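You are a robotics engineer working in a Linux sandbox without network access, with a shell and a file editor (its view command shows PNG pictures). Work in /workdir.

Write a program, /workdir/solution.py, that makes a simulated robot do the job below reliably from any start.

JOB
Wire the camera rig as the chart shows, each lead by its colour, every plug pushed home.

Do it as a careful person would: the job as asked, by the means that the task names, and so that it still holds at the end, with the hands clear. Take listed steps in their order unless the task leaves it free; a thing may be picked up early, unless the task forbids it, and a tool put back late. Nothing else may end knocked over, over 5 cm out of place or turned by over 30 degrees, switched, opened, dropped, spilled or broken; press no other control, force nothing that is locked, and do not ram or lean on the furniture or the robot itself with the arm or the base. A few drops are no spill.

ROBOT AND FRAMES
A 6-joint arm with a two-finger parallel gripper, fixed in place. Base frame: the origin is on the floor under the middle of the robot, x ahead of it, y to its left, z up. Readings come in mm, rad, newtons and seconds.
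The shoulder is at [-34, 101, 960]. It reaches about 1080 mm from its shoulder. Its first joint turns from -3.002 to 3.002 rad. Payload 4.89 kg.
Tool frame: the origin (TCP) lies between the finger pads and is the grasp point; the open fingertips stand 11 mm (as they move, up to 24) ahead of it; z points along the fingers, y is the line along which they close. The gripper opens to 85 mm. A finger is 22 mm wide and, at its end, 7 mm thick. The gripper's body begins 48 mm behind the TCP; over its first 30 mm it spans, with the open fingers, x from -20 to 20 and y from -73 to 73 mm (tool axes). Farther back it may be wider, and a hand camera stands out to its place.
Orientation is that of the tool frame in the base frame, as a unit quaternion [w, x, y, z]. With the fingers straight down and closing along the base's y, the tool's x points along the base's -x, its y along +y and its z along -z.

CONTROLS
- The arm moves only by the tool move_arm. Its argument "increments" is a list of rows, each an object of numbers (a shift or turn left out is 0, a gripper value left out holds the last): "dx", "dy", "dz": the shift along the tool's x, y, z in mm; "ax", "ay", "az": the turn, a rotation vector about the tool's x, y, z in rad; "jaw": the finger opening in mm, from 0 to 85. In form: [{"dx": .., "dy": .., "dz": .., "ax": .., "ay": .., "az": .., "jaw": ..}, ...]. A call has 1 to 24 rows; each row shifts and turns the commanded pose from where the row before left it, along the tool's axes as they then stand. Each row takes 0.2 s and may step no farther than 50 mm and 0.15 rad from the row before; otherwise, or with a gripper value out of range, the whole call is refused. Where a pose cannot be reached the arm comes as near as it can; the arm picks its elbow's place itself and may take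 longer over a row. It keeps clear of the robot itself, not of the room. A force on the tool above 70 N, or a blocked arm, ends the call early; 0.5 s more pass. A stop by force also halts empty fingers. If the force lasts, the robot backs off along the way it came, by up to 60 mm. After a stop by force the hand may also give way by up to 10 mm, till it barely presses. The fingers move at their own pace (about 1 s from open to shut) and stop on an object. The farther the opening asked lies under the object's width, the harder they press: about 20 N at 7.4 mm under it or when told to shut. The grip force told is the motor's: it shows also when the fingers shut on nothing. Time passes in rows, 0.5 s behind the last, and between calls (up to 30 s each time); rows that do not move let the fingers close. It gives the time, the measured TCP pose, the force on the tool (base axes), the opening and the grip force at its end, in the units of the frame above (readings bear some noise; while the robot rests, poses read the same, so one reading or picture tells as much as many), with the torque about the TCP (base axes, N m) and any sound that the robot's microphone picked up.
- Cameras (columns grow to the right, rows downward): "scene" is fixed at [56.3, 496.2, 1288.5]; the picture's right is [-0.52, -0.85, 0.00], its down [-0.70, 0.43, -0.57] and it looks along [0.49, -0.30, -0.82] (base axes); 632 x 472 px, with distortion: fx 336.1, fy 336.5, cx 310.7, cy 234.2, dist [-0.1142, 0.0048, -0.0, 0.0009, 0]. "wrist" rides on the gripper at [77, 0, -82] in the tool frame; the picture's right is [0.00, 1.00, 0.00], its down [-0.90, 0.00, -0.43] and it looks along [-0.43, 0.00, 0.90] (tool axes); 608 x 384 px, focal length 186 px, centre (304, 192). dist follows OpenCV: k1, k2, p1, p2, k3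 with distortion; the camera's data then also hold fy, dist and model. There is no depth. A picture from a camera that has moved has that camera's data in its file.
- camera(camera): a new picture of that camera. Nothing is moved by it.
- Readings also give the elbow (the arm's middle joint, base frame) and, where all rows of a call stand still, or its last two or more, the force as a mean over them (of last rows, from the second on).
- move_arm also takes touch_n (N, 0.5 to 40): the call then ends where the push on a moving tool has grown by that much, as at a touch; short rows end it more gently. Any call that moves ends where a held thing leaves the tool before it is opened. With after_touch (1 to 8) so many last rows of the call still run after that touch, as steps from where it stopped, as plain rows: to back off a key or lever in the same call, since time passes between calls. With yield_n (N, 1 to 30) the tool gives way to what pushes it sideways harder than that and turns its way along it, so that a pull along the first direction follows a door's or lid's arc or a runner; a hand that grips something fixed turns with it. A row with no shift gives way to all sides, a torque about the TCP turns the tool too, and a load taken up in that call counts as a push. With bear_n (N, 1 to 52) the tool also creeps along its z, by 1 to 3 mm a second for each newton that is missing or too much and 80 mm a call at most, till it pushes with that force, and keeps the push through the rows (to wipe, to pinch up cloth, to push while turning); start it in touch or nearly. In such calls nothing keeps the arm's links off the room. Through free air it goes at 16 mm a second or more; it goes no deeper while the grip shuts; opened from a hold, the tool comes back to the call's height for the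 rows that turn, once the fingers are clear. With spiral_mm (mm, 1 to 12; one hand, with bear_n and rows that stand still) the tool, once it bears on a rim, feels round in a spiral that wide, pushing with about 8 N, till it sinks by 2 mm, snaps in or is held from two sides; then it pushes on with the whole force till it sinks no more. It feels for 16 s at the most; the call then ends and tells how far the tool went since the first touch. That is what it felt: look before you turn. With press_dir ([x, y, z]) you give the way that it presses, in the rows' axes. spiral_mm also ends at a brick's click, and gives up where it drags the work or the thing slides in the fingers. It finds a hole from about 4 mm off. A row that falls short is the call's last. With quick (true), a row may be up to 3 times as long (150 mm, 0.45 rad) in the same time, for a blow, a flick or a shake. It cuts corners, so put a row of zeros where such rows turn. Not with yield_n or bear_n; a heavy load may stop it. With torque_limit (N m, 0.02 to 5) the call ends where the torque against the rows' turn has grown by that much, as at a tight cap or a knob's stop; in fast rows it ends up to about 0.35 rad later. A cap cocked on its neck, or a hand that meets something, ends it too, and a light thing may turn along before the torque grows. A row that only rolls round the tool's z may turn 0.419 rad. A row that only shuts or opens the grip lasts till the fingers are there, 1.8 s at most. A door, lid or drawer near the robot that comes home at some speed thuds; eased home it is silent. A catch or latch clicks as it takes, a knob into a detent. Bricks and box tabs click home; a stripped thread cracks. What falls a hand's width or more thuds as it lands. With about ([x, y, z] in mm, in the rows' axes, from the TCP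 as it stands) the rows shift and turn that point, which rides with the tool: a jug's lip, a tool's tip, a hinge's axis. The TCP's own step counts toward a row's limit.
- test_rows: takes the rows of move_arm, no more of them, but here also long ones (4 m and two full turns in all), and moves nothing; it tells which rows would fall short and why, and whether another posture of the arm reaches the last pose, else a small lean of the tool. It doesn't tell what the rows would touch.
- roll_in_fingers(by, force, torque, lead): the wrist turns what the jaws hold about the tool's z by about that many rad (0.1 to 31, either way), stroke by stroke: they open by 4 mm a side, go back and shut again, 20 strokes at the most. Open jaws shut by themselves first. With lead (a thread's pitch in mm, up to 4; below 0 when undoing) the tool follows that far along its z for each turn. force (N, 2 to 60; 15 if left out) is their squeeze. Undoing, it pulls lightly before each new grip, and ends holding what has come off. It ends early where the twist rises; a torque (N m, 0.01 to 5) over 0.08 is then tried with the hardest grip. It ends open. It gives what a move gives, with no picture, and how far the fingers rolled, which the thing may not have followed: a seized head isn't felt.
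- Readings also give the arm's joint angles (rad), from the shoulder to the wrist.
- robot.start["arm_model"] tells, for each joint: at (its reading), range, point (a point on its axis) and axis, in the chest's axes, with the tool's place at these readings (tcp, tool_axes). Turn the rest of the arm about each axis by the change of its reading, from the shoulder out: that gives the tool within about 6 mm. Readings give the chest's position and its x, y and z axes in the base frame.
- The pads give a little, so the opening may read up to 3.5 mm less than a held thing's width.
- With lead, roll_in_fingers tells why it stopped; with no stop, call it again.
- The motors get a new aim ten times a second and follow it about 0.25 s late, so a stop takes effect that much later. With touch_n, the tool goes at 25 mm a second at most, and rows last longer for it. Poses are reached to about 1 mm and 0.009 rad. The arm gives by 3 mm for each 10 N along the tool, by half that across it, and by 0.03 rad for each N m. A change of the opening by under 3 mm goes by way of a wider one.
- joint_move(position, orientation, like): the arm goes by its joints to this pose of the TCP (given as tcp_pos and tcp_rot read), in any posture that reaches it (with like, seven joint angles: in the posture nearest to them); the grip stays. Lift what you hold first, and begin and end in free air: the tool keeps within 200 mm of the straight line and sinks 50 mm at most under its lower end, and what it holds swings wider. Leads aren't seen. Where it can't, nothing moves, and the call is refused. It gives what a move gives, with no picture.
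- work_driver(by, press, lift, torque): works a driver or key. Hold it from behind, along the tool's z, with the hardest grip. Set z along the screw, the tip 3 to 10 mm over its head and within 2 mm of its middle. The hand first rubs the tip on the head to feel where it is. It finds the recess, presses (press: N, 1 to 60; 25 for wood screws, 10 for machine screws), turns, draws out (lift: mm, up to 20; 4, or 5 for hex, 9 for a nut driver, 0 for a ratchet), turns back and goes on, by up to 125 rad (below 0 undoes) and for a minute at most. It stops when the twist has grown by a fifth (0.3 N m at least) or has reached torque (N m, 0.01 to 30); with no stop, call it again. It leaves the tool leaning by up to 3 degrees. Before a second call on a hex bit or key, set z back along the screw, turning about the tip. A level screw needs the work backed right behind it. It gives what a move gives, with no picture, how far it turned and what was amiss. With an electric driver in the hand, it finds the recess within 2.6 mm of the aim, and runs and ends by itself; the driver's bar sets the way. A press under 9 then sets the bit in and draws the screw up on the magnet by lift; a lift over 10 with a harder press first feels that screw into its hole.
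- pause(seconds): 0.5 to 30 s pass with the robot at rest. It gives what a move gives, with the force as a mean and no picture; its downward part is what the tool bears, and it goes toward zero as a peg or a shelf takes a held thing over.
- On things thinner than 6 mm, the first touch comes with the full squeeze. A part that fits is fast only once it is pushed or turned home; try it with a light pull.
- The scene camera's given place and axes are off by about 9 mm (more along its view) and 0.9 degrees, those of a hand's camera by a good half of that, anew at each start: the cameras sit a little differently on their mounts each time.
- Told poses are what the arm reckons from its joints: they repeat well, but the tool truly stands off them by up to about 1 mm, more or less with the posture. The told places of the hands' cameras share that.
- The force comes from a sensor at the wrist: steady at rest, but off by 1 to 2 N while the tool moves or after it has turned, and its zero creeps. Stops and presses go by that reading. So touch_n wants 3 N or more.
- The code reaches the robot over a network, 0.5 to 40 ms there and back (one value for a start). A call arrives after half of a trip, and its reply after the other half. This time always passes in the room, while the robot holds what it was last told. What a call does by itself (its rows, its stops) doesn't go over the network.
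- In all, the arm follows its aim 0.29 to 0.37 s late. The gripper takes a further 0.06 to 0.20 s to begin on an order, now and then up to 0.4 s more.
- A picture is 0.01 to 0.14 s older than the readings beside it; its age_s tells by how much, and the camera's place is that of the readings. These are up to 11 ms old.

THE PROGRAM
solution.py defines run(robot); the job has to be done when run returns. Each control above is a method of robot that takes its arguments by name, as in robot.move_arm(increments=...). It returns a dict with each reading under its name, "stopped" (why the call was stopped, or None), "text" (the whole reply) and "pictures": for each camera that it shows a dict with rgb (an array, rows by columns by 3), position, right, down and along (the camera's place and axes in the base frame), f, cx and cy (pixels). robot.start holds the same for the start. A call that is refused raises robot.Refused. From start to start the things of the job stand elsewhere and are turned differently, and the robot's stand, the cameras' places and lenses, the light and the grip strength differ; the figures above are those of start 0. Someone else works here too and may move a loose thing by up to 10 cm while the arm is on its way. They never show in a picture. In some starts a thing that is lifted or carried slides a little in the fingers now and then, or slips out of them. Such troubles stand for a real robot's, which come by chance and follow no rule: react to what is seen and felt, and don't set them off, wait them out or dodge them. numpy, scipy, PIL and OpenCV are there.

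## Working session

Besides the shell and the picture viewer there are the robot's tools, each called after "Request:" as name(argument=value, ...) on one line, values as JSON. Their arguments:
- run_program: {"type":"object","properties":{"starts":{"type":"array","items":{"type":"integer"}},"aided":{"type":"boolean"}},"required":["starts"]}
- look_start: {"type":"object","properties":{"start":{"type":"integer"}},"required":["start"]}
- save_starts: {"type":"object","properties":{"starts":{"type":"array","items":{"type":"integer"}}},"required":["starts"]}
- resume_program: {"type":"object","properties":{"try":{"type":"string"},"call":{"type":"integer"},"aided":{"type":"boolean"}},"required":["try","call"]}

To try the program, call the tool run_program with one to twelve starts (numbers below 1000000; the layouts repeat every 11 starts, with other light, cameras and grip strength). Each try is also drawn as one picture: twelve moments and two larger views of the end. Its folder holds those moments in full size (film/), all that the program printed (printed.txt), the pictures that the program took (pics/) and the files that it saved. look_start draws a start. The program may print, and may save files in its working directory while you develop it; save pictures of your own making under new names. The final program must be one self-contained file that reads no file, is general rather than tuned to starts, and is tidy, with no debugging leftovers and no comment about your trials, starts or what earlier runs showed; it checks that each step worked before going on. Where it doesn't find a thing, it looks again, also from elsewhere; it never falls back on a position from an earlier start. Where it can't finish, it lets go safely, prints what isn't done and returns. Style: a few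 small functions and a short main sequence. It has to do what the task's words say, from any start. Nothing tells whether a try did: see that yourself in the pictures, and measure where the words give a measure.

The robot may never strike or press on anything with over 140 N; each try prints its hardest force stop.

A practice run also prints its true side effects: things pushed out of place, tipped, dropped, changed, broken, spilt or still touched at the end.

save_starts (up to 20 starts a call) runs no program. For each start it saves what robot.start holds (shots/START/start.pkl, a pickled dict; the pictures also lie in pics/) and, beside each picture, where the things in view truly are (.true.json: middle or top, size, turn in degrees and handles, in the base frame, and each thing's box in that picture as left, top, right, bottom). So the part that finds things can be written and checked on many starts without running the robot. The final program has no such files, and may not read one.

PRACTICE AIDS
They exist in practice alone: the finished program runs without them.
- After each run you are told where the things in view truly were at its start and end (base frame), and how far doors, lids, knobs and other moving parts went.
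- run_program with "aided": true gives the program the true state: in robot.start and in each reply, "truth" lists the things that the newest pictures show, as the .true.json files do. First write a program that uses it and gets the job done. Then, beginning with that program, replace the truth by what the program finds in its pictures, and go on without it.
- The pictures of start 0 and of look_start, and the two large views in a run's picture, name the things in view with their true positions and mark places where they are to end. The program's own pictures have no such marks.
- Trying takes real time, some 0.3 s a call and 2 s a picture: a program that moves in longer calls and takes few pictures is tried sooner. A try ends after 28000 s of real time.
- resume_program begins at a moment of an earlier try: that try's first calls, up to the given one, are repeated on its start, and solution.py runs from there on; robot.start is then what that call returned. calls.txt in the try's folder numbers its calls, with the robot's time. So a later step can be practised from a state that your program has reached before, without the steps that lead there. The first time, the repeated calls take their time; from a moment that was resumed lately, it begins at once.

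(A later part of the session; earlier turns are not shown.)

```bash
cd /workdir; cat src/g_do.py
```

```text
# ---------------------------------------------------------------- looking

def side_views(arm, rig):
    """Pictures of both halves of the table and of the rig between them."""
    side, views = 1 if arm.place[1] > rig[1] else -1, []
    for y, lean in ((300, 0.15), (300, -0.35), (0, 0.0), (-300, -0.35), (-300, 0.15)):
        arm.move([rig[0] + 75, rig[1] + side * y, rig[2] + 186, 0, lean], jaw=WIDE, rest=1)
        views.append(arm.look())
    return views


def set_up(arm):
    """The scene with the wiring that the chart shows, or None."""
    rig, views = find_rig(arm)
    if rig is None:
        return None
    scene = Scene(rig, views + side_views(arm, rig))
    for back, up, lean in ((270, 290, -0.85), (240, 340, -0.7), (300, 250, -1.0), (220, 400, -0.5)):
        travel(arm, scene, [*scene.chart_point(0, 0) + [-back, 0, up], 0, lean], WIDE, 200)
        scene.wiring = read_chart(scene, arm.look())
        if scene.wiring:
            return scene
    return None


def follow_rig(scene, view):
    """Put the rig where its white squares and the plugs in it show now, if that is clearly not where it stood."""
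    white = np.clip((view.rgb * scene.gain).min(2) / 50 - 1.4, 0, 1)
    marks = [(colour_maps(scene, view)[hold.colour], SOCKETS[[k]] + 13 * UP) for k, hold in scene.plugged.items()]
    marks += [(white, SOCKETS[k] + WHITE_SPOTS) for k in range(12) if k not in scene.plugged]
    marks += [(1 - white, (SOCKETS[[k]] + SOCKETS[k + 1]) / 2) for k in (0, 1, 2, 3, 4, 6, 8, 10)]
    marks = [(cv2.GaussianBlur(image, (0, 0), 1.5), spots) for image, spots in marks]

    def match(places, yaw):
        return np.mean([sample(image, view.pixels(places[:, None] + spots @ turn(z=yaw).T)).mean(1)
                        for image, spots in marks], 0)

    place, yaw = scene.origin, scene.yaw
    for step, count in ((6.0, 18), (1.0, 5)):
        steps = step * np.arange(-count, count + 1)
        places, yaws = place + [[x, y, 0] for x in steps for y in steps], yaw + steps / 200
        scores = np.array([match(places, yaw) for yaw in yaws])
        place, yaw = places[scores.max(0).argmax()], yaws[scores.max(1).argmax()]
    if scores.max() > max(match(scene.origin[None], scene.yaw)[0] + 0.15, 0.7):
        print("   rig moved", place, yaw)  # DEV
        scene.place_rig(np.array([*place, yaw]))


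def survey(arm, scene):
    """Look over the table; follow the rig if it has moved, and forget any plug that has left its socket."""
    side = 300 if arm.place[1] > scene.origin[1] else -300
    travel(arm, scene, [*scene.origin + [75, side, 186], 0, 0.15], AJAR, 150)
    views = side_views(arm, scene.origin)
    follow_rig(scene, views[2])
    shown = {socket: max(filled(scene, view, standing(scene, hold.colour, socket)) for view in views)
             for socket, hold in scene.plugged.items()}
    for rank, socket in enumerate(sorted(shown, key=shown.get)):
        bare = all(filled(scene, views[2], standing(scene, colour, socket)) < 0.1 for colour in HUES)
        if shown[socket] < 0.5 and (bare or rank < arm.pops):
            print("   not standing", scene.plugged[socket].colour, socket)  # DEV
            del scene.plugged[socket]
    arm.pops = 0
    return Leads(scene, views)


def close_views(arm, scene, place, heading):
    """Pictures from close by on both sides of something that lies along a heading."""
    outward, views = np.arctan2(place[1], place[0]), []
    stances = [(up, yaw, 0) for up in (55, 95) for yaw in (heading + np.pi, heading, outward)]
    stances += [(up, outward + off, lean) for up in (95, 150, 230) for lean in (0, -0.45) for off in (0, 0.7, -0.7)]
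    for aside in (60, -60):
        poses = []
        for up, yaw, lean in stances:
            pose = np.array([*place + aside * flat(heading + np.pi / 2), yaw, lean])
            pose[:3] -= tool_axes(pose) @ [50, 0, up]
            poses.append(best_winding(scene, pose, AJAR, 40))
        pose, gap = max(poses, key=lambda pair: min(pair[1], 12))
        if gap < 2:
            raise Mishap("no room to look")
        travel(arm, scene, pose, AJAR, 62)
        views.append(arm.look())
    return views


def inspect(arm, scene, plug, tries):
    """A close look at a plug: the plug (None if it isn't there) and the pictures; of a pair, each has its turn."""
    views = close_views(arm, scene, plug.place, plug.heading)
    patches = [Patch(scene, view, plug.colour, plug.place, 36) for view in views]
    guesses = [Plug(plug.colour, plug.state + [0, 0, 0, about, 0, 0]) for about in (0, np.pi)]
    plug = min((fit_plug(patches, guess, [8, 8, 8, 0.5, 0.3, 0.3]) for guess in guesses), key=lambda p: p.misfit)
    if plug.misfit > 0.95 and not scene.filled_sockets(plug.colour):
        twin = fit_pair(scene, patches, plug)[tries % 2]
        print("   pair %.2f -> %.2f" % (plug.misfit, twin.misfit))  # DEV
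        plug = twin if twin.misfit < 0.6 * plug.misfit else plug
    print("   seen", plug, '%.2f' % min(filled(scene, view, plug) for view in views))  # DEV
    if min(filled(scene, view, plug) for view in views) < 0.6:
        return None, views
    if abs(plug.dip) < 0.07 and abs(plug.roll) < 0.15 and abs(plug.place[2] - scene.table - 7) < 1.8:
        level = Plug(plug.colour, [*plug.place[:2], scene.table + 7, plug.heading, 0, 0])
        plug = fit_plug(patches, level, [3, 3, 0, 0.2, 0, 0], plug.others)
    return plug, views


# ---------------------------------------------------------------- taking plugs

def let_go(arm, opening=AJAR):
    arm.jaw(opening)
    back = arm.pose.copy()
    back[:3] += 25 * (UP - arm.axes[:, 2])
    arm.move(back, raised(back, 30), step=20)


def wound(arm, pose):
    """The pose, with the wrist wound as it is now."""
    return np.array([*pose[:3], arm.pose[3] + wrap(pose[3] - arm.pose[3]), pose[4]])


def look_again(arm, scene, plug, slack):
    """The plug as the hand's camera shows it now, or None if it is gone or partly hidden; and the picture."""
    view = arm.look()
    patches = [Patch(scene, view, plug.colour, plug.place, 38)]
    guesses = [Plug(plug.colour, [*plug.points([ahead, 0, 0]), *plug.state[3:]]) for ahead in (0, -13, 10)]
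    again = min((fit_plug(patches, guess, slack, plug.others) for guess in guesses), key=lambda p: p.misfit)
    shift = (again.place - plug.place) @ plug.axes
    print("   again", shift, "%.2f" % filled(scene, view, again))  # DEV
    return again if filled(scene, view, again) > 0.75 and np.all(np.abs(shift[:2]) < [24, 9]) else None, view


def close_on(arm, scene, plug, lean, reverse, under):
    """Lower the fingers round a plug and shut them, anew if it has slid along; how it sits in them, or None."""
    for least, most in ((-3, 7), (-4.5, 8), (-4.5, 10)):
        pose = wound(arm, grip_pose(plug, lean, reverse, under))
        if not arm.move(raised(pose, 2), pose, step=5, touch_n=7):
            arm.move(raised(arm.pose, 0.7))
        if arm.place[2] > pose[2] + under - 1.2:
            if arm.width < 20:
                break
            arm.jaw(18.5)
            continue
        arm.jaw(0.0)
        height, roll = max(plug.place[2], scene.table + arm.width / 2), np.pi / 4 if arm.width > 17 else plug.roll
        gripped = Plug(plug.colour, [*plug.place[:2], height, plug.heading, plug.dip, roll])
        seen, view = look_again(arm, scene, gripped, [3, 3, 0, 0.3, 0, 0])
        if seen is None or arm.width > 21 or back_to_front(scene, view, seen):
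            break
        ahead = (seen.place - plug.place - arm.place + pose[:3]) @ flat(plug.heading)
        if 12.5 < arm.width < (16.5 if lean else 21) and least - 3 * (not lean) < ahead < most:
            return Hold(seen, arm.place, arm.axes, view)
        arm.jaw(AJAR + 2)
        plug = Plug(plug.colour, [*seen.place[:2], *plug.state[2:]])
    print("   no grip", (arm.pose - pose).round(2), arm.width)  # DEV
    return let_go(arm, AJAR + 4)


def pick(arm, scene, plug, lean, reverse, under, ahead=0):
    """Grip a plug where it lies, the fingers coming down that far ahead of it; how it sits in them, or None."""
    travel(arm, scene, raised(grip_pose(plug, lean, reverse, under), 30), AJAR, 80)
    plug = look_again(arm, scene, plug, [6, 6, 0, 0.4, 0, 0])[0]
    if plug is None:
        return None
    pose = wound(arm, grip_pose(plug, lean, reverse, under))
    start = moved(pose, ahead, plug.heading)
    arm.move(raised(start, 16), step=15)
    if ahead:
        arm.move(start, pose, step=4, touch_n=8)
    return close_on(arm, scene, plug, lean, reverse, under)


def put_down(arm, scene, hold, pose):
    """Bring the held plug down on the table at a pose, pin first so that its cable trails behind."""
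    behind = raised(pose, 30)
    behind[:3] += 30 * flat(pose[3]) * (-1 if hold.reversed else 1)
    arm.move(*route(scene, arm.pose, behind, AJAR, 60), raised(pose, 10), step=25)
    arm.move(raised(pose, -1), step=4, touch_n=5)


def tilt_hand(arm, scene, hold, heading, lean):
    """Lean the hand over a plug just put down, the loosened fingers keeping it in line, and grip it again."""
    place = arm.place + arm.axes @ hold.place - 2 * flat(heading)
    plug = Plug(hold.colour, [*place[:2], scene.table + 7, heading, 0, 0])
    arm.jaw(arm.width + 3.5)
    tilts = np.linspace(max(arm.pose[4], 0.05), lean, 8)
    if arm.move(*(wound(arm, grip_pose(plug, tilt, under=3)) for tilt in tilts), step=25, touch_n=12):
        return close_on(arm, scene, plug, lean, False, 4.5)
    return let_go(arm, AJAR + 9)


def grasp(arm, scene, leads, plug, views):
    """Get a plug into the leaning hand, straight away or by way of a free place; how it sits there, or None."""
    def depth(along):
        over_cable = crowding(scene, views, plug, along, (-5,)) > 0.02
        return np.clip(plug.place[2] - scene.table - (4.8 if over_cable else 2.5), 2.2, 6)

    level = abs(plug.dip) < 0.15 and abs(plug.roll) < 0.25
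    lean = level and crowding(scene, views, plug, (-22, 11), (1, 5)) < 0.02 and tilt_for(scene, plug)
    print("   crowd %.2f %.2f" % tuple(crowding(scene, views, plug, (-22, 11), h) for h in ((1, 5), (-5,))))  # DEV
    print("   lean", lean)  # DEV
    hold = lean and pick(arm, scene, plug, lean, False, depth((-22, 11)))
    if hold:
        return hold
    plan, ahead = plan_shift(scene, leads, plug), way_in(scene, views, plug)
    print("   shift", plan and (plan[0], plan[1].place[:2].round().tolist(), round(np.degrees(plan[1].heading)), plan[3]))  # DEV
    if ahead: print("   slide", ahead)  # DEV
    hold = plan and pick(arm, scene, plug, 0, plan[0], depth((ahead - 12, ahead + 11)), ahead)
    if not hold:
        return None
    reverse, laid, yaw, lean = plan
    scene.rests[plug.colour].append(laid.place)
    pose = hold.lying(laid.place, laid.heading)
    put_down(arm, scene, hold, np.array([*pose[:3], yaw, pose[4]]))
    return let_go(arm, AJAR + 9) if reverse else tilt_hand(arm, scene, hold, laid.heading, lean)


def give_back(arm, scene, leads, hold):
    """Lay a plug that won't go in on the table again."""
    side = 1 if scene.local(arm.place)[1] > 0 else -1
    near = Plug(hold.colour, [*scene.room([60, side * 300, 7 - HUB_HEIGHT]), side * np.pi / 2, 0, 0])
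    poses = (best_winding(scene, hold.lying(laid.place, laid.heading), AJAR, 25) for laid in resting_places(scene, leads, near))
    arm.move(raised(arm.pose, max(0, scene.table + 200 - arm.place[2])))
    put_down(arm, scene, hold, next((pose for pose, gap in poses if gap > 6), hold.lying(near.place, near.heading)))
    let_go(arm, AJAR + 9)


# ---------------------------------------------------------------- plugging in

def hanging_way(scene, leads, colour, start, goal, lean):
    """Poses that lift a whole lead and carry it, clear of the rig and well inside the table's edges, to over a place."""
    middle = np.median(np.vstack([leads.points[colour], start]), 0)
    here, there = scene.local(np.array([middle, goal]))[:, 1]
    stops = [((start + middle) / 2, 240), (middle, 470 if abs(here) > 230 else 590)]
    stops += [(scene.room([60, y, 0]), 590) for y in np.sign(there) * np.array([-220, 0, 220]) if (y - here) * there > 0]
    return [aloft(scene, scene.inside(place), height, np.arctan2(place[1], place[0]) / 2, lean) for place, height in stops]


def lay_out(arm, scene, leads, hold, spot, yaw):
    """Lift the whole lead and lay its other plug at a spot, on the way to its device; a picture from aloft."""
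    away = (spot - scene.sockets[scene.wiring[hold.colour][0]]) * [1, 1, 0]
    away /= np.linalg.norm(away)
    lean = max(hold.lean - np.pi / 2, -0.55)
    over = aloft(scene, spot + 15 * away, 470, yaw, lean)
    carry(arm, scene, 70, *hanging_way(scene, leads, hold.colour, arm.place, spot, lean), over, step=28, rest=8)
    view = arm.look()
    arm.move(raised(over, -50), aloft(scene, spot - 60 * away, 345, yaw, lean), step=16)
    return view


def bring_over(arm, scene, hold, socket, yaw):
    """Lift a lead's second plug and let the slack down between the devices and the hub; a picture from aloft."""
    ends, lean = list(scene.wiring[hold.colour]), max(hold.lean - np.pi / 2, -0.55)
    halfway, gap = (arm.place + scene.sockets[ends].mean(0)) / 2, scene.room([70, SOCKETS[ends, 1].mean(), 0])
    carry(arm, scene, 80, aloft(scene, halfway, 260, yaw, lean), aloft(scene, gap, 330, yaw, lean), step=25, rest=1)
    return arm.look()


def socket_shift(scene, view, socket):
    """How far a socket's square shows from where it was taken to be; nothing if it is hidden."""
    local, pixels = matched_corners(view, [*scene.origin, scene.yaw], 9)
    own = np.linalg.norm(local - SOCKETS[socket], axis=1) < 20
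    print("   square", own.any())  # DEV
    return (view.on_level(pixels[own], scene.sockets[socket][2]) - scene.room(local[own])).mean(0) if own.any() else 0


def comb_way(scene, pose, heading):
    """Poses that take the pin from before a socket across it, round what lies behind it and back to the hole."""
    def point(radius, angle):
        poses = [moved(pose, distance, heading + angle) for distance in np.linspace(radius, 14, 8)]
        return next((free for free in poses if clearance(scene, free, 14) > 0), poses[-1])

    return np.array([point(22, np.pi), pose, point(19, 1.35), point(50, 0.16), point(50, -0.16), point(19, -1.35), pose])


def feel_top(arm, poses):
    """How far above these poses the pin meets the top; the lowest counts, since a cable may lie there."""
    heights = []
    for pose in poses:
        arm.move(raised(pose, 11), step=15)
        arm.move(raised(pose, -6), step=3, touch_n=5)
        heights.append(arm.place[2] - pose[2])
    print("   top %.1f/%.1f" % tuple(heights))  # DEV
    return min(*heights, 8)


def push_in(arm, scene, hold, socket, yaw, heading):
    """Comb cables off a socket along a heading and push the held plug in; how deep it went, and whether it snapped."""
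    way = comb_way(scene, hold.upright(scene.sockets[socket], yaw), heading)
    arm.move(raised(way[0], 70), raised(way[0], 32), step=20, rest=1)
    way[:, :3] += socket_shift(scene, arm.look(), socket)
    way[:, 2] += feel_top(arm, [moved(way[-1], 14, heading + 2.2), way[0]])
    pose = way[-1]
    arm.move(raised(arm.pose, 2), step=8)
    if not any(arm.move(*raised(poses, 1.3), step=8, touch_n=7) for poses in (way[1:], [pose])):
        print("   sweep stopped")  # DEV
        arm.move(raised(arm.pose, 8), raised(pose, 8), raised(pose, 3), step=8)
    arm.look()  # DEV
    arm.feel_in()
    sank = -arm.reply.get("the tool went since the first touch", [0, 0, 0])[2]  # DEV
    print("   in %d yaw %.2f" % (socket, yaw - scene.yaw), arm.reply.get("heard"), "depth %.1f sank %.1f" % (pose[2] - arm.place[2], sank), (arm.place - pose[:3])[:2], arm.width)  # DEV
    return pose[2] - arm.place[2], "snap" in arm.heard


def draw_out(arm, scene, hold, socket, depth):
    """Shut the fingers on a plug whose pin is that deep in a socket, and draw it out."""
    arm.jaw(0.0)
    if not 12.5 < arm.width < 21:
        raise Mishap("the plug isn't in the fingers")
    hold.measure(standing(scene, hold.colour, socket, max(PIN_LENGTH[hold.colour] - depth, 0)), arm.place, arm.axes)
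    scene.plugged.pop(socket, None)
    before = arm.pops
    arm.move(raised(arm.pose, 20), step=5)
    arm.pops = max(before, arm.pops - 1)


def plug_in(arm, scene, hold, socket, wish):
    """Push the held plug in till it snaps home at its full depth, and let go; or else keep hold of it."""
    inwards = scene.yaw + np.pi * (socket > 5)
    for heading, margin in ((inwards, 0.2), (inwards + np.pi, 0.5), (inwards, 0.8), (inwards + np.pi, 1.2)):
        yaw, gap = entry_yaw(scene, hold, socket, hold.on_edge, wish)
        if arm.width < 12.5 or gap < -4:
            return
        depth, snapped = push_in(arm, scene, hold, socket, yaw, heading)
        if snapped and depth > PIN_LENGTH[hold.colour] - margin:
            scene.plugged[socket], hold.home = hold, arm.pose
            return let_go(arm)
        if depth > 5:
            arm.jaw(arm.width + 3.5)
            fingers = arm.place[2] - finger_drop(arm.pose[4]) - scene.sockets[socket][2]
            arm.move(raised(arm.pose, np.clip(5 - fingers, 0, 4)), step=4)
            draw_out(arm, scene, hold, socket, depth)
        elif hold.colour in BLADED:
            hold.on_edge = not hold.on_edge
        arm.move(raised(arm.pose, 50), step=12)


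def connect(arm, scene, leads, hold):
    """Take the held plug to its socket, the device's first, and plug it in."""
    socket = scene.empty_sockets(hold.colour)[0]
    if scene.filled_sockets(hold.colour):
        wish = np.sign(scene.local(arm.place)[1]) * (1.9 if socket > 5 else 0.15)
        view = bring_over(arm, scene, hold, socket, np.clip(wish, -1.5, 1.5))
    else:
        spot = landing_place(scene, leads, hold.colour)[1]
        scene.landings[hold.colour].append(spot)
        print("   land", spot.round(), scene.local(spot).round())  # DEV
        wish = np.sign(scene.local(spot)[1]) * 1.9
        view = lay_out(arm, scene, leads, hold, spot, np.clip(wish, -1.5, 1.5))
    if hold.on_edge is None:
        hold.on_edge = hold.colour in BLADED and blade_on_edge(hold, [hold.view, view])
    plug_in(arm, scene, hold, socket, wish)


def deliver(arm, scene, leads, hold):
    """Connect the held plug; whatever stays in the fingers is laid back on the table."""
    try:
        connect(arm, scene, leads, hold)
    finally:
        if 1.5 < arm.width < 21:
            give_back(arm, scene, leads, hold)


# ---------------------------------------------------------------- leads that offer no plug to grip

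def unplug(arm, scene, socket):
    """Pull a plug out of its socket again; how it sits in the fingers, or None."""
    hold = scene.plugged[socket]
    back = raised(hold.home, 25)
    back[:3] -= 25 * tool_axes(back)[:, 2]
    travel(arm, scene, raised(back, 30), AJAR + 6, 185)
    if not arm.move(back, raised(hold.home, 0.4), step=6, touch_n=8):
        return let_go(arm)
    draw_out(arm, scene, hold, socket, PIN_LENGTH[hold.colour])
    return hold


def take_cable(arm, scene, colour, place, heading):
    """Grip a cable from above near a place; True if it is in the fingers."""
    views = close_views(arm, scene, place, heading)
    spots = place + np.array([[0, y, z] for y in np.arange(-25, 25.1) for z in np.arange(-3, 70.0)]) @ turn(z=heading).T
    cover = np.mean([np.min([sample(colour_maps(scene, view)[colour], view.pixels(spots + x * flat(heading)))
                             for view in views], 0) for x in (-4, 0, 4)], 0)
    if cover.max() < 0.6:
        return False
    best = spots[np.argmax(np.minimum(cover, 0.9) - 0.002 * np.linalg.norm(spots - place, axis=1))]
    core = np.average(spots, axis=0, weights=cover ** 2 * (np.linalg.norm(spots - best, axis=1) < 6))
    poses = [best_winding(scene, np.array([*core + 24 * UP, heading + about, 0]), AJAR) for about in (0, np.pi)]
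    pose, gap = max(poses, key=lambda pair: pair[1])
    print("   cable", place, core, gap)  # DEV
    if gap <= -1:
        return False
    travel(arm, scene, raised(pose, 25), AJAR - 3, 80)
    if not arm.move(raised(pose, -8), step=5, touch_n=5):
        arm.move(raised(arm.pose, 0.7))
    arm.jaw(0.0)
    print("   cable width", arm.width, arm.place - pose[:3])  # DEV
    if not 1.5 < arm.width < 16:
        let_go(arm)
        return False
    return True


def spread_out(arm, scene, leads, colour, setbacks):
    """Take a lead by its cable and lay it out on a free stretch of the table."""
    for place, heading in cable_places(scene, leads, colour):
        poses = [np.array([*place + 26 * UP, heading + about, 0]) for about in (0, np.pi)]
        if not setbacks.at(colour, place) and max(best_winding(scene, pose, AJAR)[1] for pose in poses) > 1:
            setbacks.add(colour, place)
            if take_cable(arm, scene, colour, place, heading):
                first, last = free_stretch(scene, leads, colour)
                print("   stretch", first, last, scene.edge_distance(np.array([first, last])))  # DEV
                way = hanging_way(scene, leads, colour, place, first, -0.4)
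                way += [aloft(scene, first, height, 0, -0.4) for height in (450, 380)]
                carry(arm, scene, 70, *way, aloft(scene, last, 45, 0, 0), step=22)
                let_go(arm, AJAR + 9)
            return


def start_over(arm, scene, leads, colour, setbacks):
    """Lift a lead as a whole, by its plug in the rig or by its cable, to lay it elsewhere."""
    print("   start over", colour)  # DEV
    setbacks.restarts[colour] += 1
    for socket in scene.filled_sockets(colour):
        hold = unplug(arm, scene, socket)
        if hold:
            return deliver(arm, scene, leads, hold)
    return spread_out(arm, scene, leads, colour, setbacks)


# ---------------------------------------------------------------- the job

class Setbacks:
    """Where things have been tried already, and how often each lead has been started over."""

    def __init__(self):
        self.places, self.restarts = [], dict.fromkeys(HUES, 0)

    def add(self, colour, place):
        self.places.append((colour, place))

    def at(self, colour, place):
        return sum(c == colour and np.linalg.norm(p - place) < 12 for c, p in self.places)


def choose(scene, leads, setbacks):
    """The colour to go on with (None if there is none) and its best plug (None if the lead has to be started over).

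    Leads on top come first; then those of the middle sockets, so that none has to pass under another's arch,
    and those that run straight across, since a slanting one's loop falls over other sockets.
    """
    def lead_merit(colour):
        if scene.filled_sockets(colour):
            return 70
        from_rig = np.abs(scene.local(np.vstack([leads.points[colour], SHOULDER]))[:, 1]).mean()
        further_in = sum(0 < SOCKETS[k, 1] / SOCKETS[scene.wiring[colour][0], 1] < 1
                         for k in range(6, 12) if k not in scene.plugged)
        return (min(landing_place(scene, leads, colour)[0], 40) / 2 - 12 * min(leads.covered[colour], 3) ** 1.6
                - 0.03 * from_rig - 26 * further_in - 0.3 * (np.ptp(SOCKETS[list(scene.wiring[colour]), 1]) - 70))

    def plug_merit(plug):
        free = leads.space(plug.colour, plug)(plug.points([[x, y, 0] for x in (-12, 0, 8) for y in (-9, 9)])).min()
        doubtful = sum(filled(scene, view, plug) > 0.6 for view in leads.views) < 2
        return (2 * np.clip(free, -3, 10) + 5 * bool(tilt_for(scene, plug)) - 20 * doubtful
                - 45 * setbacks.at(plug.colour, plug.place) - 50 * hemmed_in(scene, plug))

    choices = [(-160, None, None)]
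    for colour in filter(scene.empty_sockets, HUES):
        merit = lead_merit(colour)
        choices += [(merit + plug_merit(plug), colour, plug) for plug in leads.plugs[colour]]
        choices.append((merit - 24 - 15 * setbacks.restarts[colour], colour, None))
    print("  ", " ".join("%s%.0f" % (c[0], m) for m, c, p in choices if p))  # DEV
    return max(choices, key=lambda choice: choice[0])[1:]


def next_step(arm, scene, leads, colour, sighting, setbacks):
    """Put one more plug in, or else change something so that it may work the next time."""
    if sighting is None:
        return start_over(arm, scene, leads, colour, setbacks)
    tries = setbacks.at(colour, sighting.place)
    setbacks.add(colour, sighting.place)
    plug, views = inspect(arm, scene, sighting, tries)
    if plug is None:
        return setbacks.add(colour, sighting.place)
    hold = grasp(arm, scene, leads, plug, views)
    if hold:
        deliver(arm, scene, leads, hold)


def wire_up(arm, scene):
    """Go on, looking over the table before each step, till all plugs stand in their sockets or nothing is left to try."""
    setbacks = Setbacks()
    for steps_left in range(STEPS, -1, -1):
        with arm.guarded():
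            leads = survey(arm, scene)
            print("[%d] %.0fs" % (len(REC.log), arm.reply["clock"]), sorted(scene.plugged))  # DEV
            colour, sighting = choose(scene, leads, setbacks)
            if colour is None or not steps_left:
                return
            next_step(arm, scene, leads, colour, sighting, setbacks)


def run(robot):
    np.set_printoptions(suppress=True, precision=1, linewidth=200)  # DEV
    arm, scene = Arm(robot), None
    for _ in range(3):
        with arm.guarded():
            scene = scene or set_up(arm)
    if scene is None:
        print("Not done: the rig or its chart wasn't found.")
        return
    wire_up(arm, scene)
    missing = [colour for colour in HUES if scene.empty_sockets(colour)]
    print("Not done, still to be connected: " + ", ".join(missing) if missing else "All six leads are connected.")
```

```bash
cd /workdir; cat src/c_rig.py src/d_scene.py src/dev.py
```

```text
# ---------------------------------------------------------------- finding the rig

def sharpen_corners(grey, corners):
    """Move the four sides of a bright quadrangle onto its edges."""
    along, out = np.linspace(0.2, 0.8, 7), np.arange(-2.5, 2.6, 0.25)
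    lines = []
    for a, b in zip(corners, np.roll(corners, -1, 0)):
        normal = np.array([b[1] - a[1], a[0] - b[0]]) / (np.linalg.norm(b - a) + 1e-9)
        normal *= np.sign(normal @ (a - corners.mean(0)))
        profile = sample(grey, a + along[:, None, None] * (b - a) + out[:, None] * normal)
        fall = np.clip(-np.diff(profile, axis=1), 0, None) ** 2
        slope, offset = np.polyfit(along, fall @ (out[1:] - 0.125) / (fall.sum(1) + 1e-6), 1)
        lines.append(np.cross([*(a + offset * normal), 1], [*(b + (offset + slope) * normal), 1]))
    meets = np.cross(np.roll(lines, 1, 0), lines)
    return meets[:, :2] / (meets[:, 2:] + 1e-12)


def white_squares(view):
    """The sockets' white squares: their corners in the picture and in the room."""
    grey = view.rgb.min(2)
    smooth, window = cv2.GaussianBlur(grey, (0, 0), 0.8), np.ones((15, 15), np.uint8)
    high, low = cv2.dilate(smooth, window), cv2.erode(smooth, window)
    bright = ((grey > (high + low) / 2) & (high > 1.6 * low + 10)).astype(np.uint8)
    found = []
    for outline in cv2.findContours(bright, cv2.RETR_LIST, cv2.CHAIN_APPROX_NONE)[0]:
        area, hull = -cv2.contourArea(outline, True), cv2.convexHull(outline)
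        if not 60 < area < 4000 or len(hull) < 4:
            continue
        corners = cv2.approxPolyN(hull.astype(np.float32), 4).reshape(-1, 2)
        if len(corners) != 4 or area < 0.85 * cv2.contourArea(corners):
            continue
        corners = sharpen_corners(grey, sharpen_corners(grey, corners.astype(float)))
        if not np.all(view.rays(corners)[:, 2] < -0.2):
            continue
        unit = view.on_level(corners, view.place[2] - 1) - view.place
        sides = np.linalg.norm(unit - np.roll(unit, 1, 0), axis=1)
        diagonals = np.linalg.norm(unit[:2] - unit[2:], axis=1) / np.sqrt(2)
        if np.ptp([*sides, *diagonals]) < 0.13 * sides.mean():
            found.append((corners, view.place + unit * SQUARE / sides.mean()))
    return found


def guess_rig(view):
    """A first place (x, y, z, yaw) of the rig from one picture, or None."""
    squares = white_squares(view)
    best, most = None, 6
    for pixels, room in squares:
        for z in room[0, 2] + np.array([-12, -6, 0, 6, 12]):
            hub, top = (np.array([view.on_level(p, level).mean(0) for p, _ in squares])
                        for level in (z, z + SOCKETS[6, 2]))
            start = view.on_level(pixels, z).mean(0)
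            for end in hub:
                gaps = np.linalg.norm(end - start) / 50
                yaw = wrap(np.arctan2(*(end - start)[1::-1]) + np.pi / 2)
                if gaps < 2.5 or abs(gaps - round(gaps)) > 0.1 or abs(yaw) > 0.8:
                    continue
                for first in range(6 - round(gaps)):
                    places = (SOCKETS - SOCKETS[first]) @ turn(z=yaw).T + start
                    misses = [np.linalg.norm((hub if k < 6 else top) - place, axis=1).min()
                              for k, place in enumerate(places)]
                    score = np.clip(1.2 - np.array(misses) / 15, 0, 1).sum()
                    if score > most:
                        best, most = np.array([*places[:6].mean(0), yaw]), score
    return best


def matched_corners(view, rig, reach):
    """Pairs of a square's corners on the rig and in the picture."""
    axes, pairs = turn(z=rig[3]), []
    for pixels, _ in white_squares(view):
        for socket in SOCKETS:
            local = (view.on_level(pixels, rig[2] + socket[2]) - rig[:3]) @ axes
            spread = local - local.mean(0)
            if np.linalg.norm(local.mean(0) - socket) < reach and np.abs(np.abs(spread[:, :2]) - 12).max() < 2.5:
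                pairs += zip(socket + np.sign(spread) * [SQUARE / 2, SQUARE / 2, 0], pixels)
    return tuple(map(np.array, zip(*pairs))) if pairs else (np.zeros((0, 3)), np.zeros((0, 2)))


def fit_rig_and_mount(views, rig, mount):
    """Adjust the rig's place and the camera's seat on the hand to all the squares seen."""
    def misses(x):
        out = [x[4:7] / 30, x[7:] / 0.05]
        for view, (local, pixels) in zip(views, matches):
            view.remount(x[4:])
            out.append((view.pixels(local @ turn(z=x[3]).T + x[:3]) - pixels).ravel())
        return np.concatenate(out)

    x = np.concatenate([rig, mount])
    for reach in (22, 6):
        matches = [matched_corners(view, x[:4], reach) for view in views]
        x = least_squares(misses, x, loss="soft_l1", f_scale=0.4, x_scale=[1, 1, 1, 0.005] + [1] * 3 + [0.005] * 3).x
        left = misses(x)
    good = sum(len(local) >= 12 for local, _ in matches) >= 4 and np.median(np.abs(left)) < 0.5
    print("cal", x.round(4), [len(m[0]) // 4 for m in matches], left.std())  # DEV
    return (x[:4], x[4:]) if good else None


def find_rig(arm):
    """Find the rig, then measure it and the camera's seat from several sides."""
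    for x, y, z in ((620, 120, 1010), (680, 60, 980), (560, 200, 980), (600, -120, 1030), (600, 360, 1030)):
        arm.move([x, y, z, 0, 0], jaw=WIDE, rest=1)
        views = [arm.look()]
        rig = guess_rig(views[0])
        if rig is None:
            continue
        for offset in ([40, 0, 115, 1.2, 0], [40, 0, 115, -1.2, 0], [40, 0, 100, 0, -0.5],
                       [70, 0, 115, 0, 0.35], [60, 0, 115, 0, 0]):
            arm.move(np.add([*rig, 0], offset), rest=2)
            views.append(arm.look())
        fitted = fit_rig_and_mount(views, rig, arm.mount)
        if fitted:
            rig, arm.mount = fitted
            return rig, views
    return None, None


# ---------------------------------------------------------------- the table, the rig and the chart

class Scene:
    """Where the fixed things stand, and the colour cast of the light."""

    def __init__(self, rig, views):
        self.place_rig(rig)
        self.table = rig[2] - HUB_HEIGHT
        whites = self.room((SOCKETS[:, None] + WHITE_SPOTS).reshape(-1, 3))
        white = np.nanmedian([[sample(v.rgb[..., c], v.pixels(whites), np.nan) for v in views]
                              for c in range(3)], axis=(1, 2))
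        self.gain = (160 / white).astype(np.float32)
        self.front, self.middle = self.table_edges(views)
        self.wiring, self.plugged = None, {}
        self.landings, self.rests = ({colour: [] for colour in HUES} for _ in range(2))

    def place_rig(self, rig):
        self.origin, self.yaw, self.axes = rig[:3], rig[3], turn(z=rig[3])
        self.sockets = self.room(SOCKETS)

    def room(self, local):
        return np.asarray(local) @ self.axes.T + self.origin

    def local(self, points):
        return (np.asarray(points) - self.origin) @ self.axes

    def filled_sockets(self, colour):
        return [k for k in self.wiring[colour] if k in self.plugged]

    def empty_sockets(self, colour):
        return [k for k in self.wiring[colour] if k not in self.plugged]

    def table_edges(self, views):
        """The x of the table's front edge and the y of its middle."""
        def steps(xs, ys, axis):
            grid = np.stack(np.broadcast_arrays(xs[:, None], ys[None], self.table), -1)
            total = 0
            for view in views:
                top = np.log(sample(view.rgb[..., 2], view.pixels(grid), np.nan) + 20)
                top = np.moveaxis(top, axis, 0)
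                total = total + np.percentile(np.nan_to_num(top[6:] - top[:-6]), (35, 65), axis=1)
            return np.maximum(total[0], -total[1])

        xs = self.origin[0] + np.arange(-230.0, -70.0)
        front = xs[3 + np.argmax(steps(xs, self.origin[1] + np.arange(-400.0, 400.0, 8), 0))]
        ys = self.origin[1] + np.arange(-90.0, 90.0)
        xs = front + np.arange(20.0, 260.0, 6)
        both = steps(xs, ys + TABLE_HALF, 1) + steps(xs, ys - TABLE_HALF, 1)
        return front, ys[3 + np.argmax(both)]

    def chart_point(self, left, up):
        """A point on the chart's face, from the middle of its foot."""
        return np.stack(np.broadcast_arrays(self.front + CHART_FOOT + up * np.sin(CHART_LEAN), self.middle + left,
                                            self.table + up * np.cos(CHART_LEAN)), -1)

    def edge_distance(self, points):
        return np.minimum(TABLE_DEPTH / 2 - np.abs(points[..., 0] - self.front - TABLE_DEPTH / 2),
                          TABLE_HALF - np.abs(points[..., 1] - self.middle))

    def inside(self, point):
        """The nearest point that is well away from the table's front and sides."""
        side = TABLE_HALF - 140
        return np.clip(point, [self.front + 180, self.middle - side, -np.inf], [np.inf, self.middle + side, np.inf])

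    def rig_distance(self, points, boxes=None):
        boxes = RIG_BOXES if boxes is None else boxes
        local = self.local(points)[..., None, :]
        outside = np.maximum(boxes[:, 0] - local, local - boxes[:, 1])
        return (np.linalg.norm(np.maximum(outside, 0), axis=-1) + np.minimum(outside.max(-1), 0)).min(-1)

    def chart_distance(self, points):
        d = points - self.chart_point(0, 0)
        face = np.maximum(d[..., 2] * np.sin(CHART_LEAN) - d[..., 0] * np.cos(CHART_LEAN), -d[..., 0])
        outside = np.stack([face, np.abs(d[..., 1]) - CHART_HALF, d[..., 2] - CHART_TOP], -1)
        return np.linalg.norm(np.maximum(outside, 0), axis=-1) + np.minimum(outside.max(-1), 0)

    def before_chart(self, view, points, margin=0.0):
        """Which of the points the chart doesn't hide."""
        sight = points + np.linspace(0.02, 1, 20)[:, None, None] * (view.place - points)
        return self.chart_distance(sight).min(0) > margin

    def surface(self, view, pixels, above=0.0):
        """Where the rays meet the table or the rig, raised by `above`, and which box they meet (-1: none)."""
        rays = view.rays(pixels)
        rays[..., 2] = np.minimum(rays[..., 2], -1e-3)
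        depth = (self.table + above - view.place[2]) / rays[..., 2]
        which = np.full(depth.shape, -1)
        start, local = self.local(view.place - above * UP), rays @ self.axes + 1e-9
        for k, box in enumerate(RIG_BOXES):
            low, high = (box[0] - start) / local, (box[1] - start) / local
            enter, leave = np.minimum(low, high).max(-1), np.maximum(low, high).min(-1)
            nearer = (enter < leave) & (enter > 0) & (enter < depth)
            depth, which = np.where(nearer, enter, depth), np.where(nearer, k, which)
        return view.place + rays * depth[..., None], which


def hue_maps(rgb):
    """Hue in degrees, colourfulness and saturation of a white-balanced picture."""
    hue, saturation, _ = cv2.split(cv2.cvtColor(cv2.GaussianBlur(rgb, (0, 0), 0.7), cv2.COLOR_RGB2HSV))
    return hue, np.ptp(rgb, axis=2), saturation


def hue_match(hue, colour):
    low, high = HUES[colour]
    return (hue - low) % 360 < high - low


def read_chart(scene, view):
    """For each colour, the numbers of its device socket and its hub socket; None if unclear."""
    grid = scene.chart_point(np.arange(200.0, -200.0, -1)[None], np.arange(60.0, 260.0)[:, None])
    pixels = view.pixels(grid).astype(np.float32)
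    hue, chroma, saturation = hue_maps(cv2.remap(view.rgb * scene.gain, pixels, None, cv2.INTER_LINEAR))
    lines = {}
    for colour in HUES:
        mask = (hue_match(hue, colour) & (saturation > 0.24) & (chroma > 20)).astype(np.uint8)
        depth = cv2.GaussianBlur(mask * chroma, (0, 0), 3)
        peaks = np.argwhere((depth == cv2.dilate(depth, np.ones((21, 21)))) & (depth > 0.45 * depth.max()))
        pairs = [(a, b) for a in peaks for b in peaks if b[0] - a[0] > 90]
        if not pairs:
            return None
        lines[colour] = max(pairs, key=lambda pair: min(depth[tuple(end)] for end in pair))
    ends = np.array(list(lines.values()))
    if np.ptp(ends[..., 0], axis=0).max() > 20 or np.diff(np.sort(ends[..., 1], 0), axis=0).min() < 25:
        return None
    ranks = ends[..., 1].argsort(0).argsort(0)
    return {colour: (int(6 + device), int(hub)) for colour, (hub, device) in zip(lines, ranks)}



_run = run
def run(robot):
    import pickle, sys, io, builtins, traceback
    def slim(r): return dict(r, pictures={c: {k: v for k, v in p.items() if k != "rgb"} for c, p in r.get("pictures", {}).items()})
    class Rec:
        def __init__(s):
            s.start = robot.start; s.Refused = robot.Refused; s.log = [("start", {}, slim(robot.start))]
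        def __getattr__(s, name):
            def call(**kw):
                r = getattr(robot, name)(**kw)
                s.log.append((name, kw, slim(r)))
                if r.get("stopped") and "it sank" not in r["stopped"]: print("   [%d] STOP %s" % (len(s.log) - 1, r["stopped"][:110]))
                if r.get("heard") and r.get("heard") != "snap": print("   [%d] HEARD %s" % (len(s.log) - 1, r["heard"]))
                if "short" in r.get("text", ""): print("   [%d] SHORT %s" % (len(s.log) - 1, [l[:150] for l in r["text"].split("\n") if "short" in l]))
                return r
            return call
    global REC, print
    REC = Rec()
    out = open("log.txt", "w")
    print = lambda *a: (builtins.print(*a, file=out, flush=True), builtins.print(*a) if str(a[0])[:3] in ("Not", "All") else None)
    try:
        _run(REC)
    except Exception:
        print(traceback.format_exc()); raise
    finally:
        pickle.dump(REC.log, open("rec.pkl", "wb"))
```

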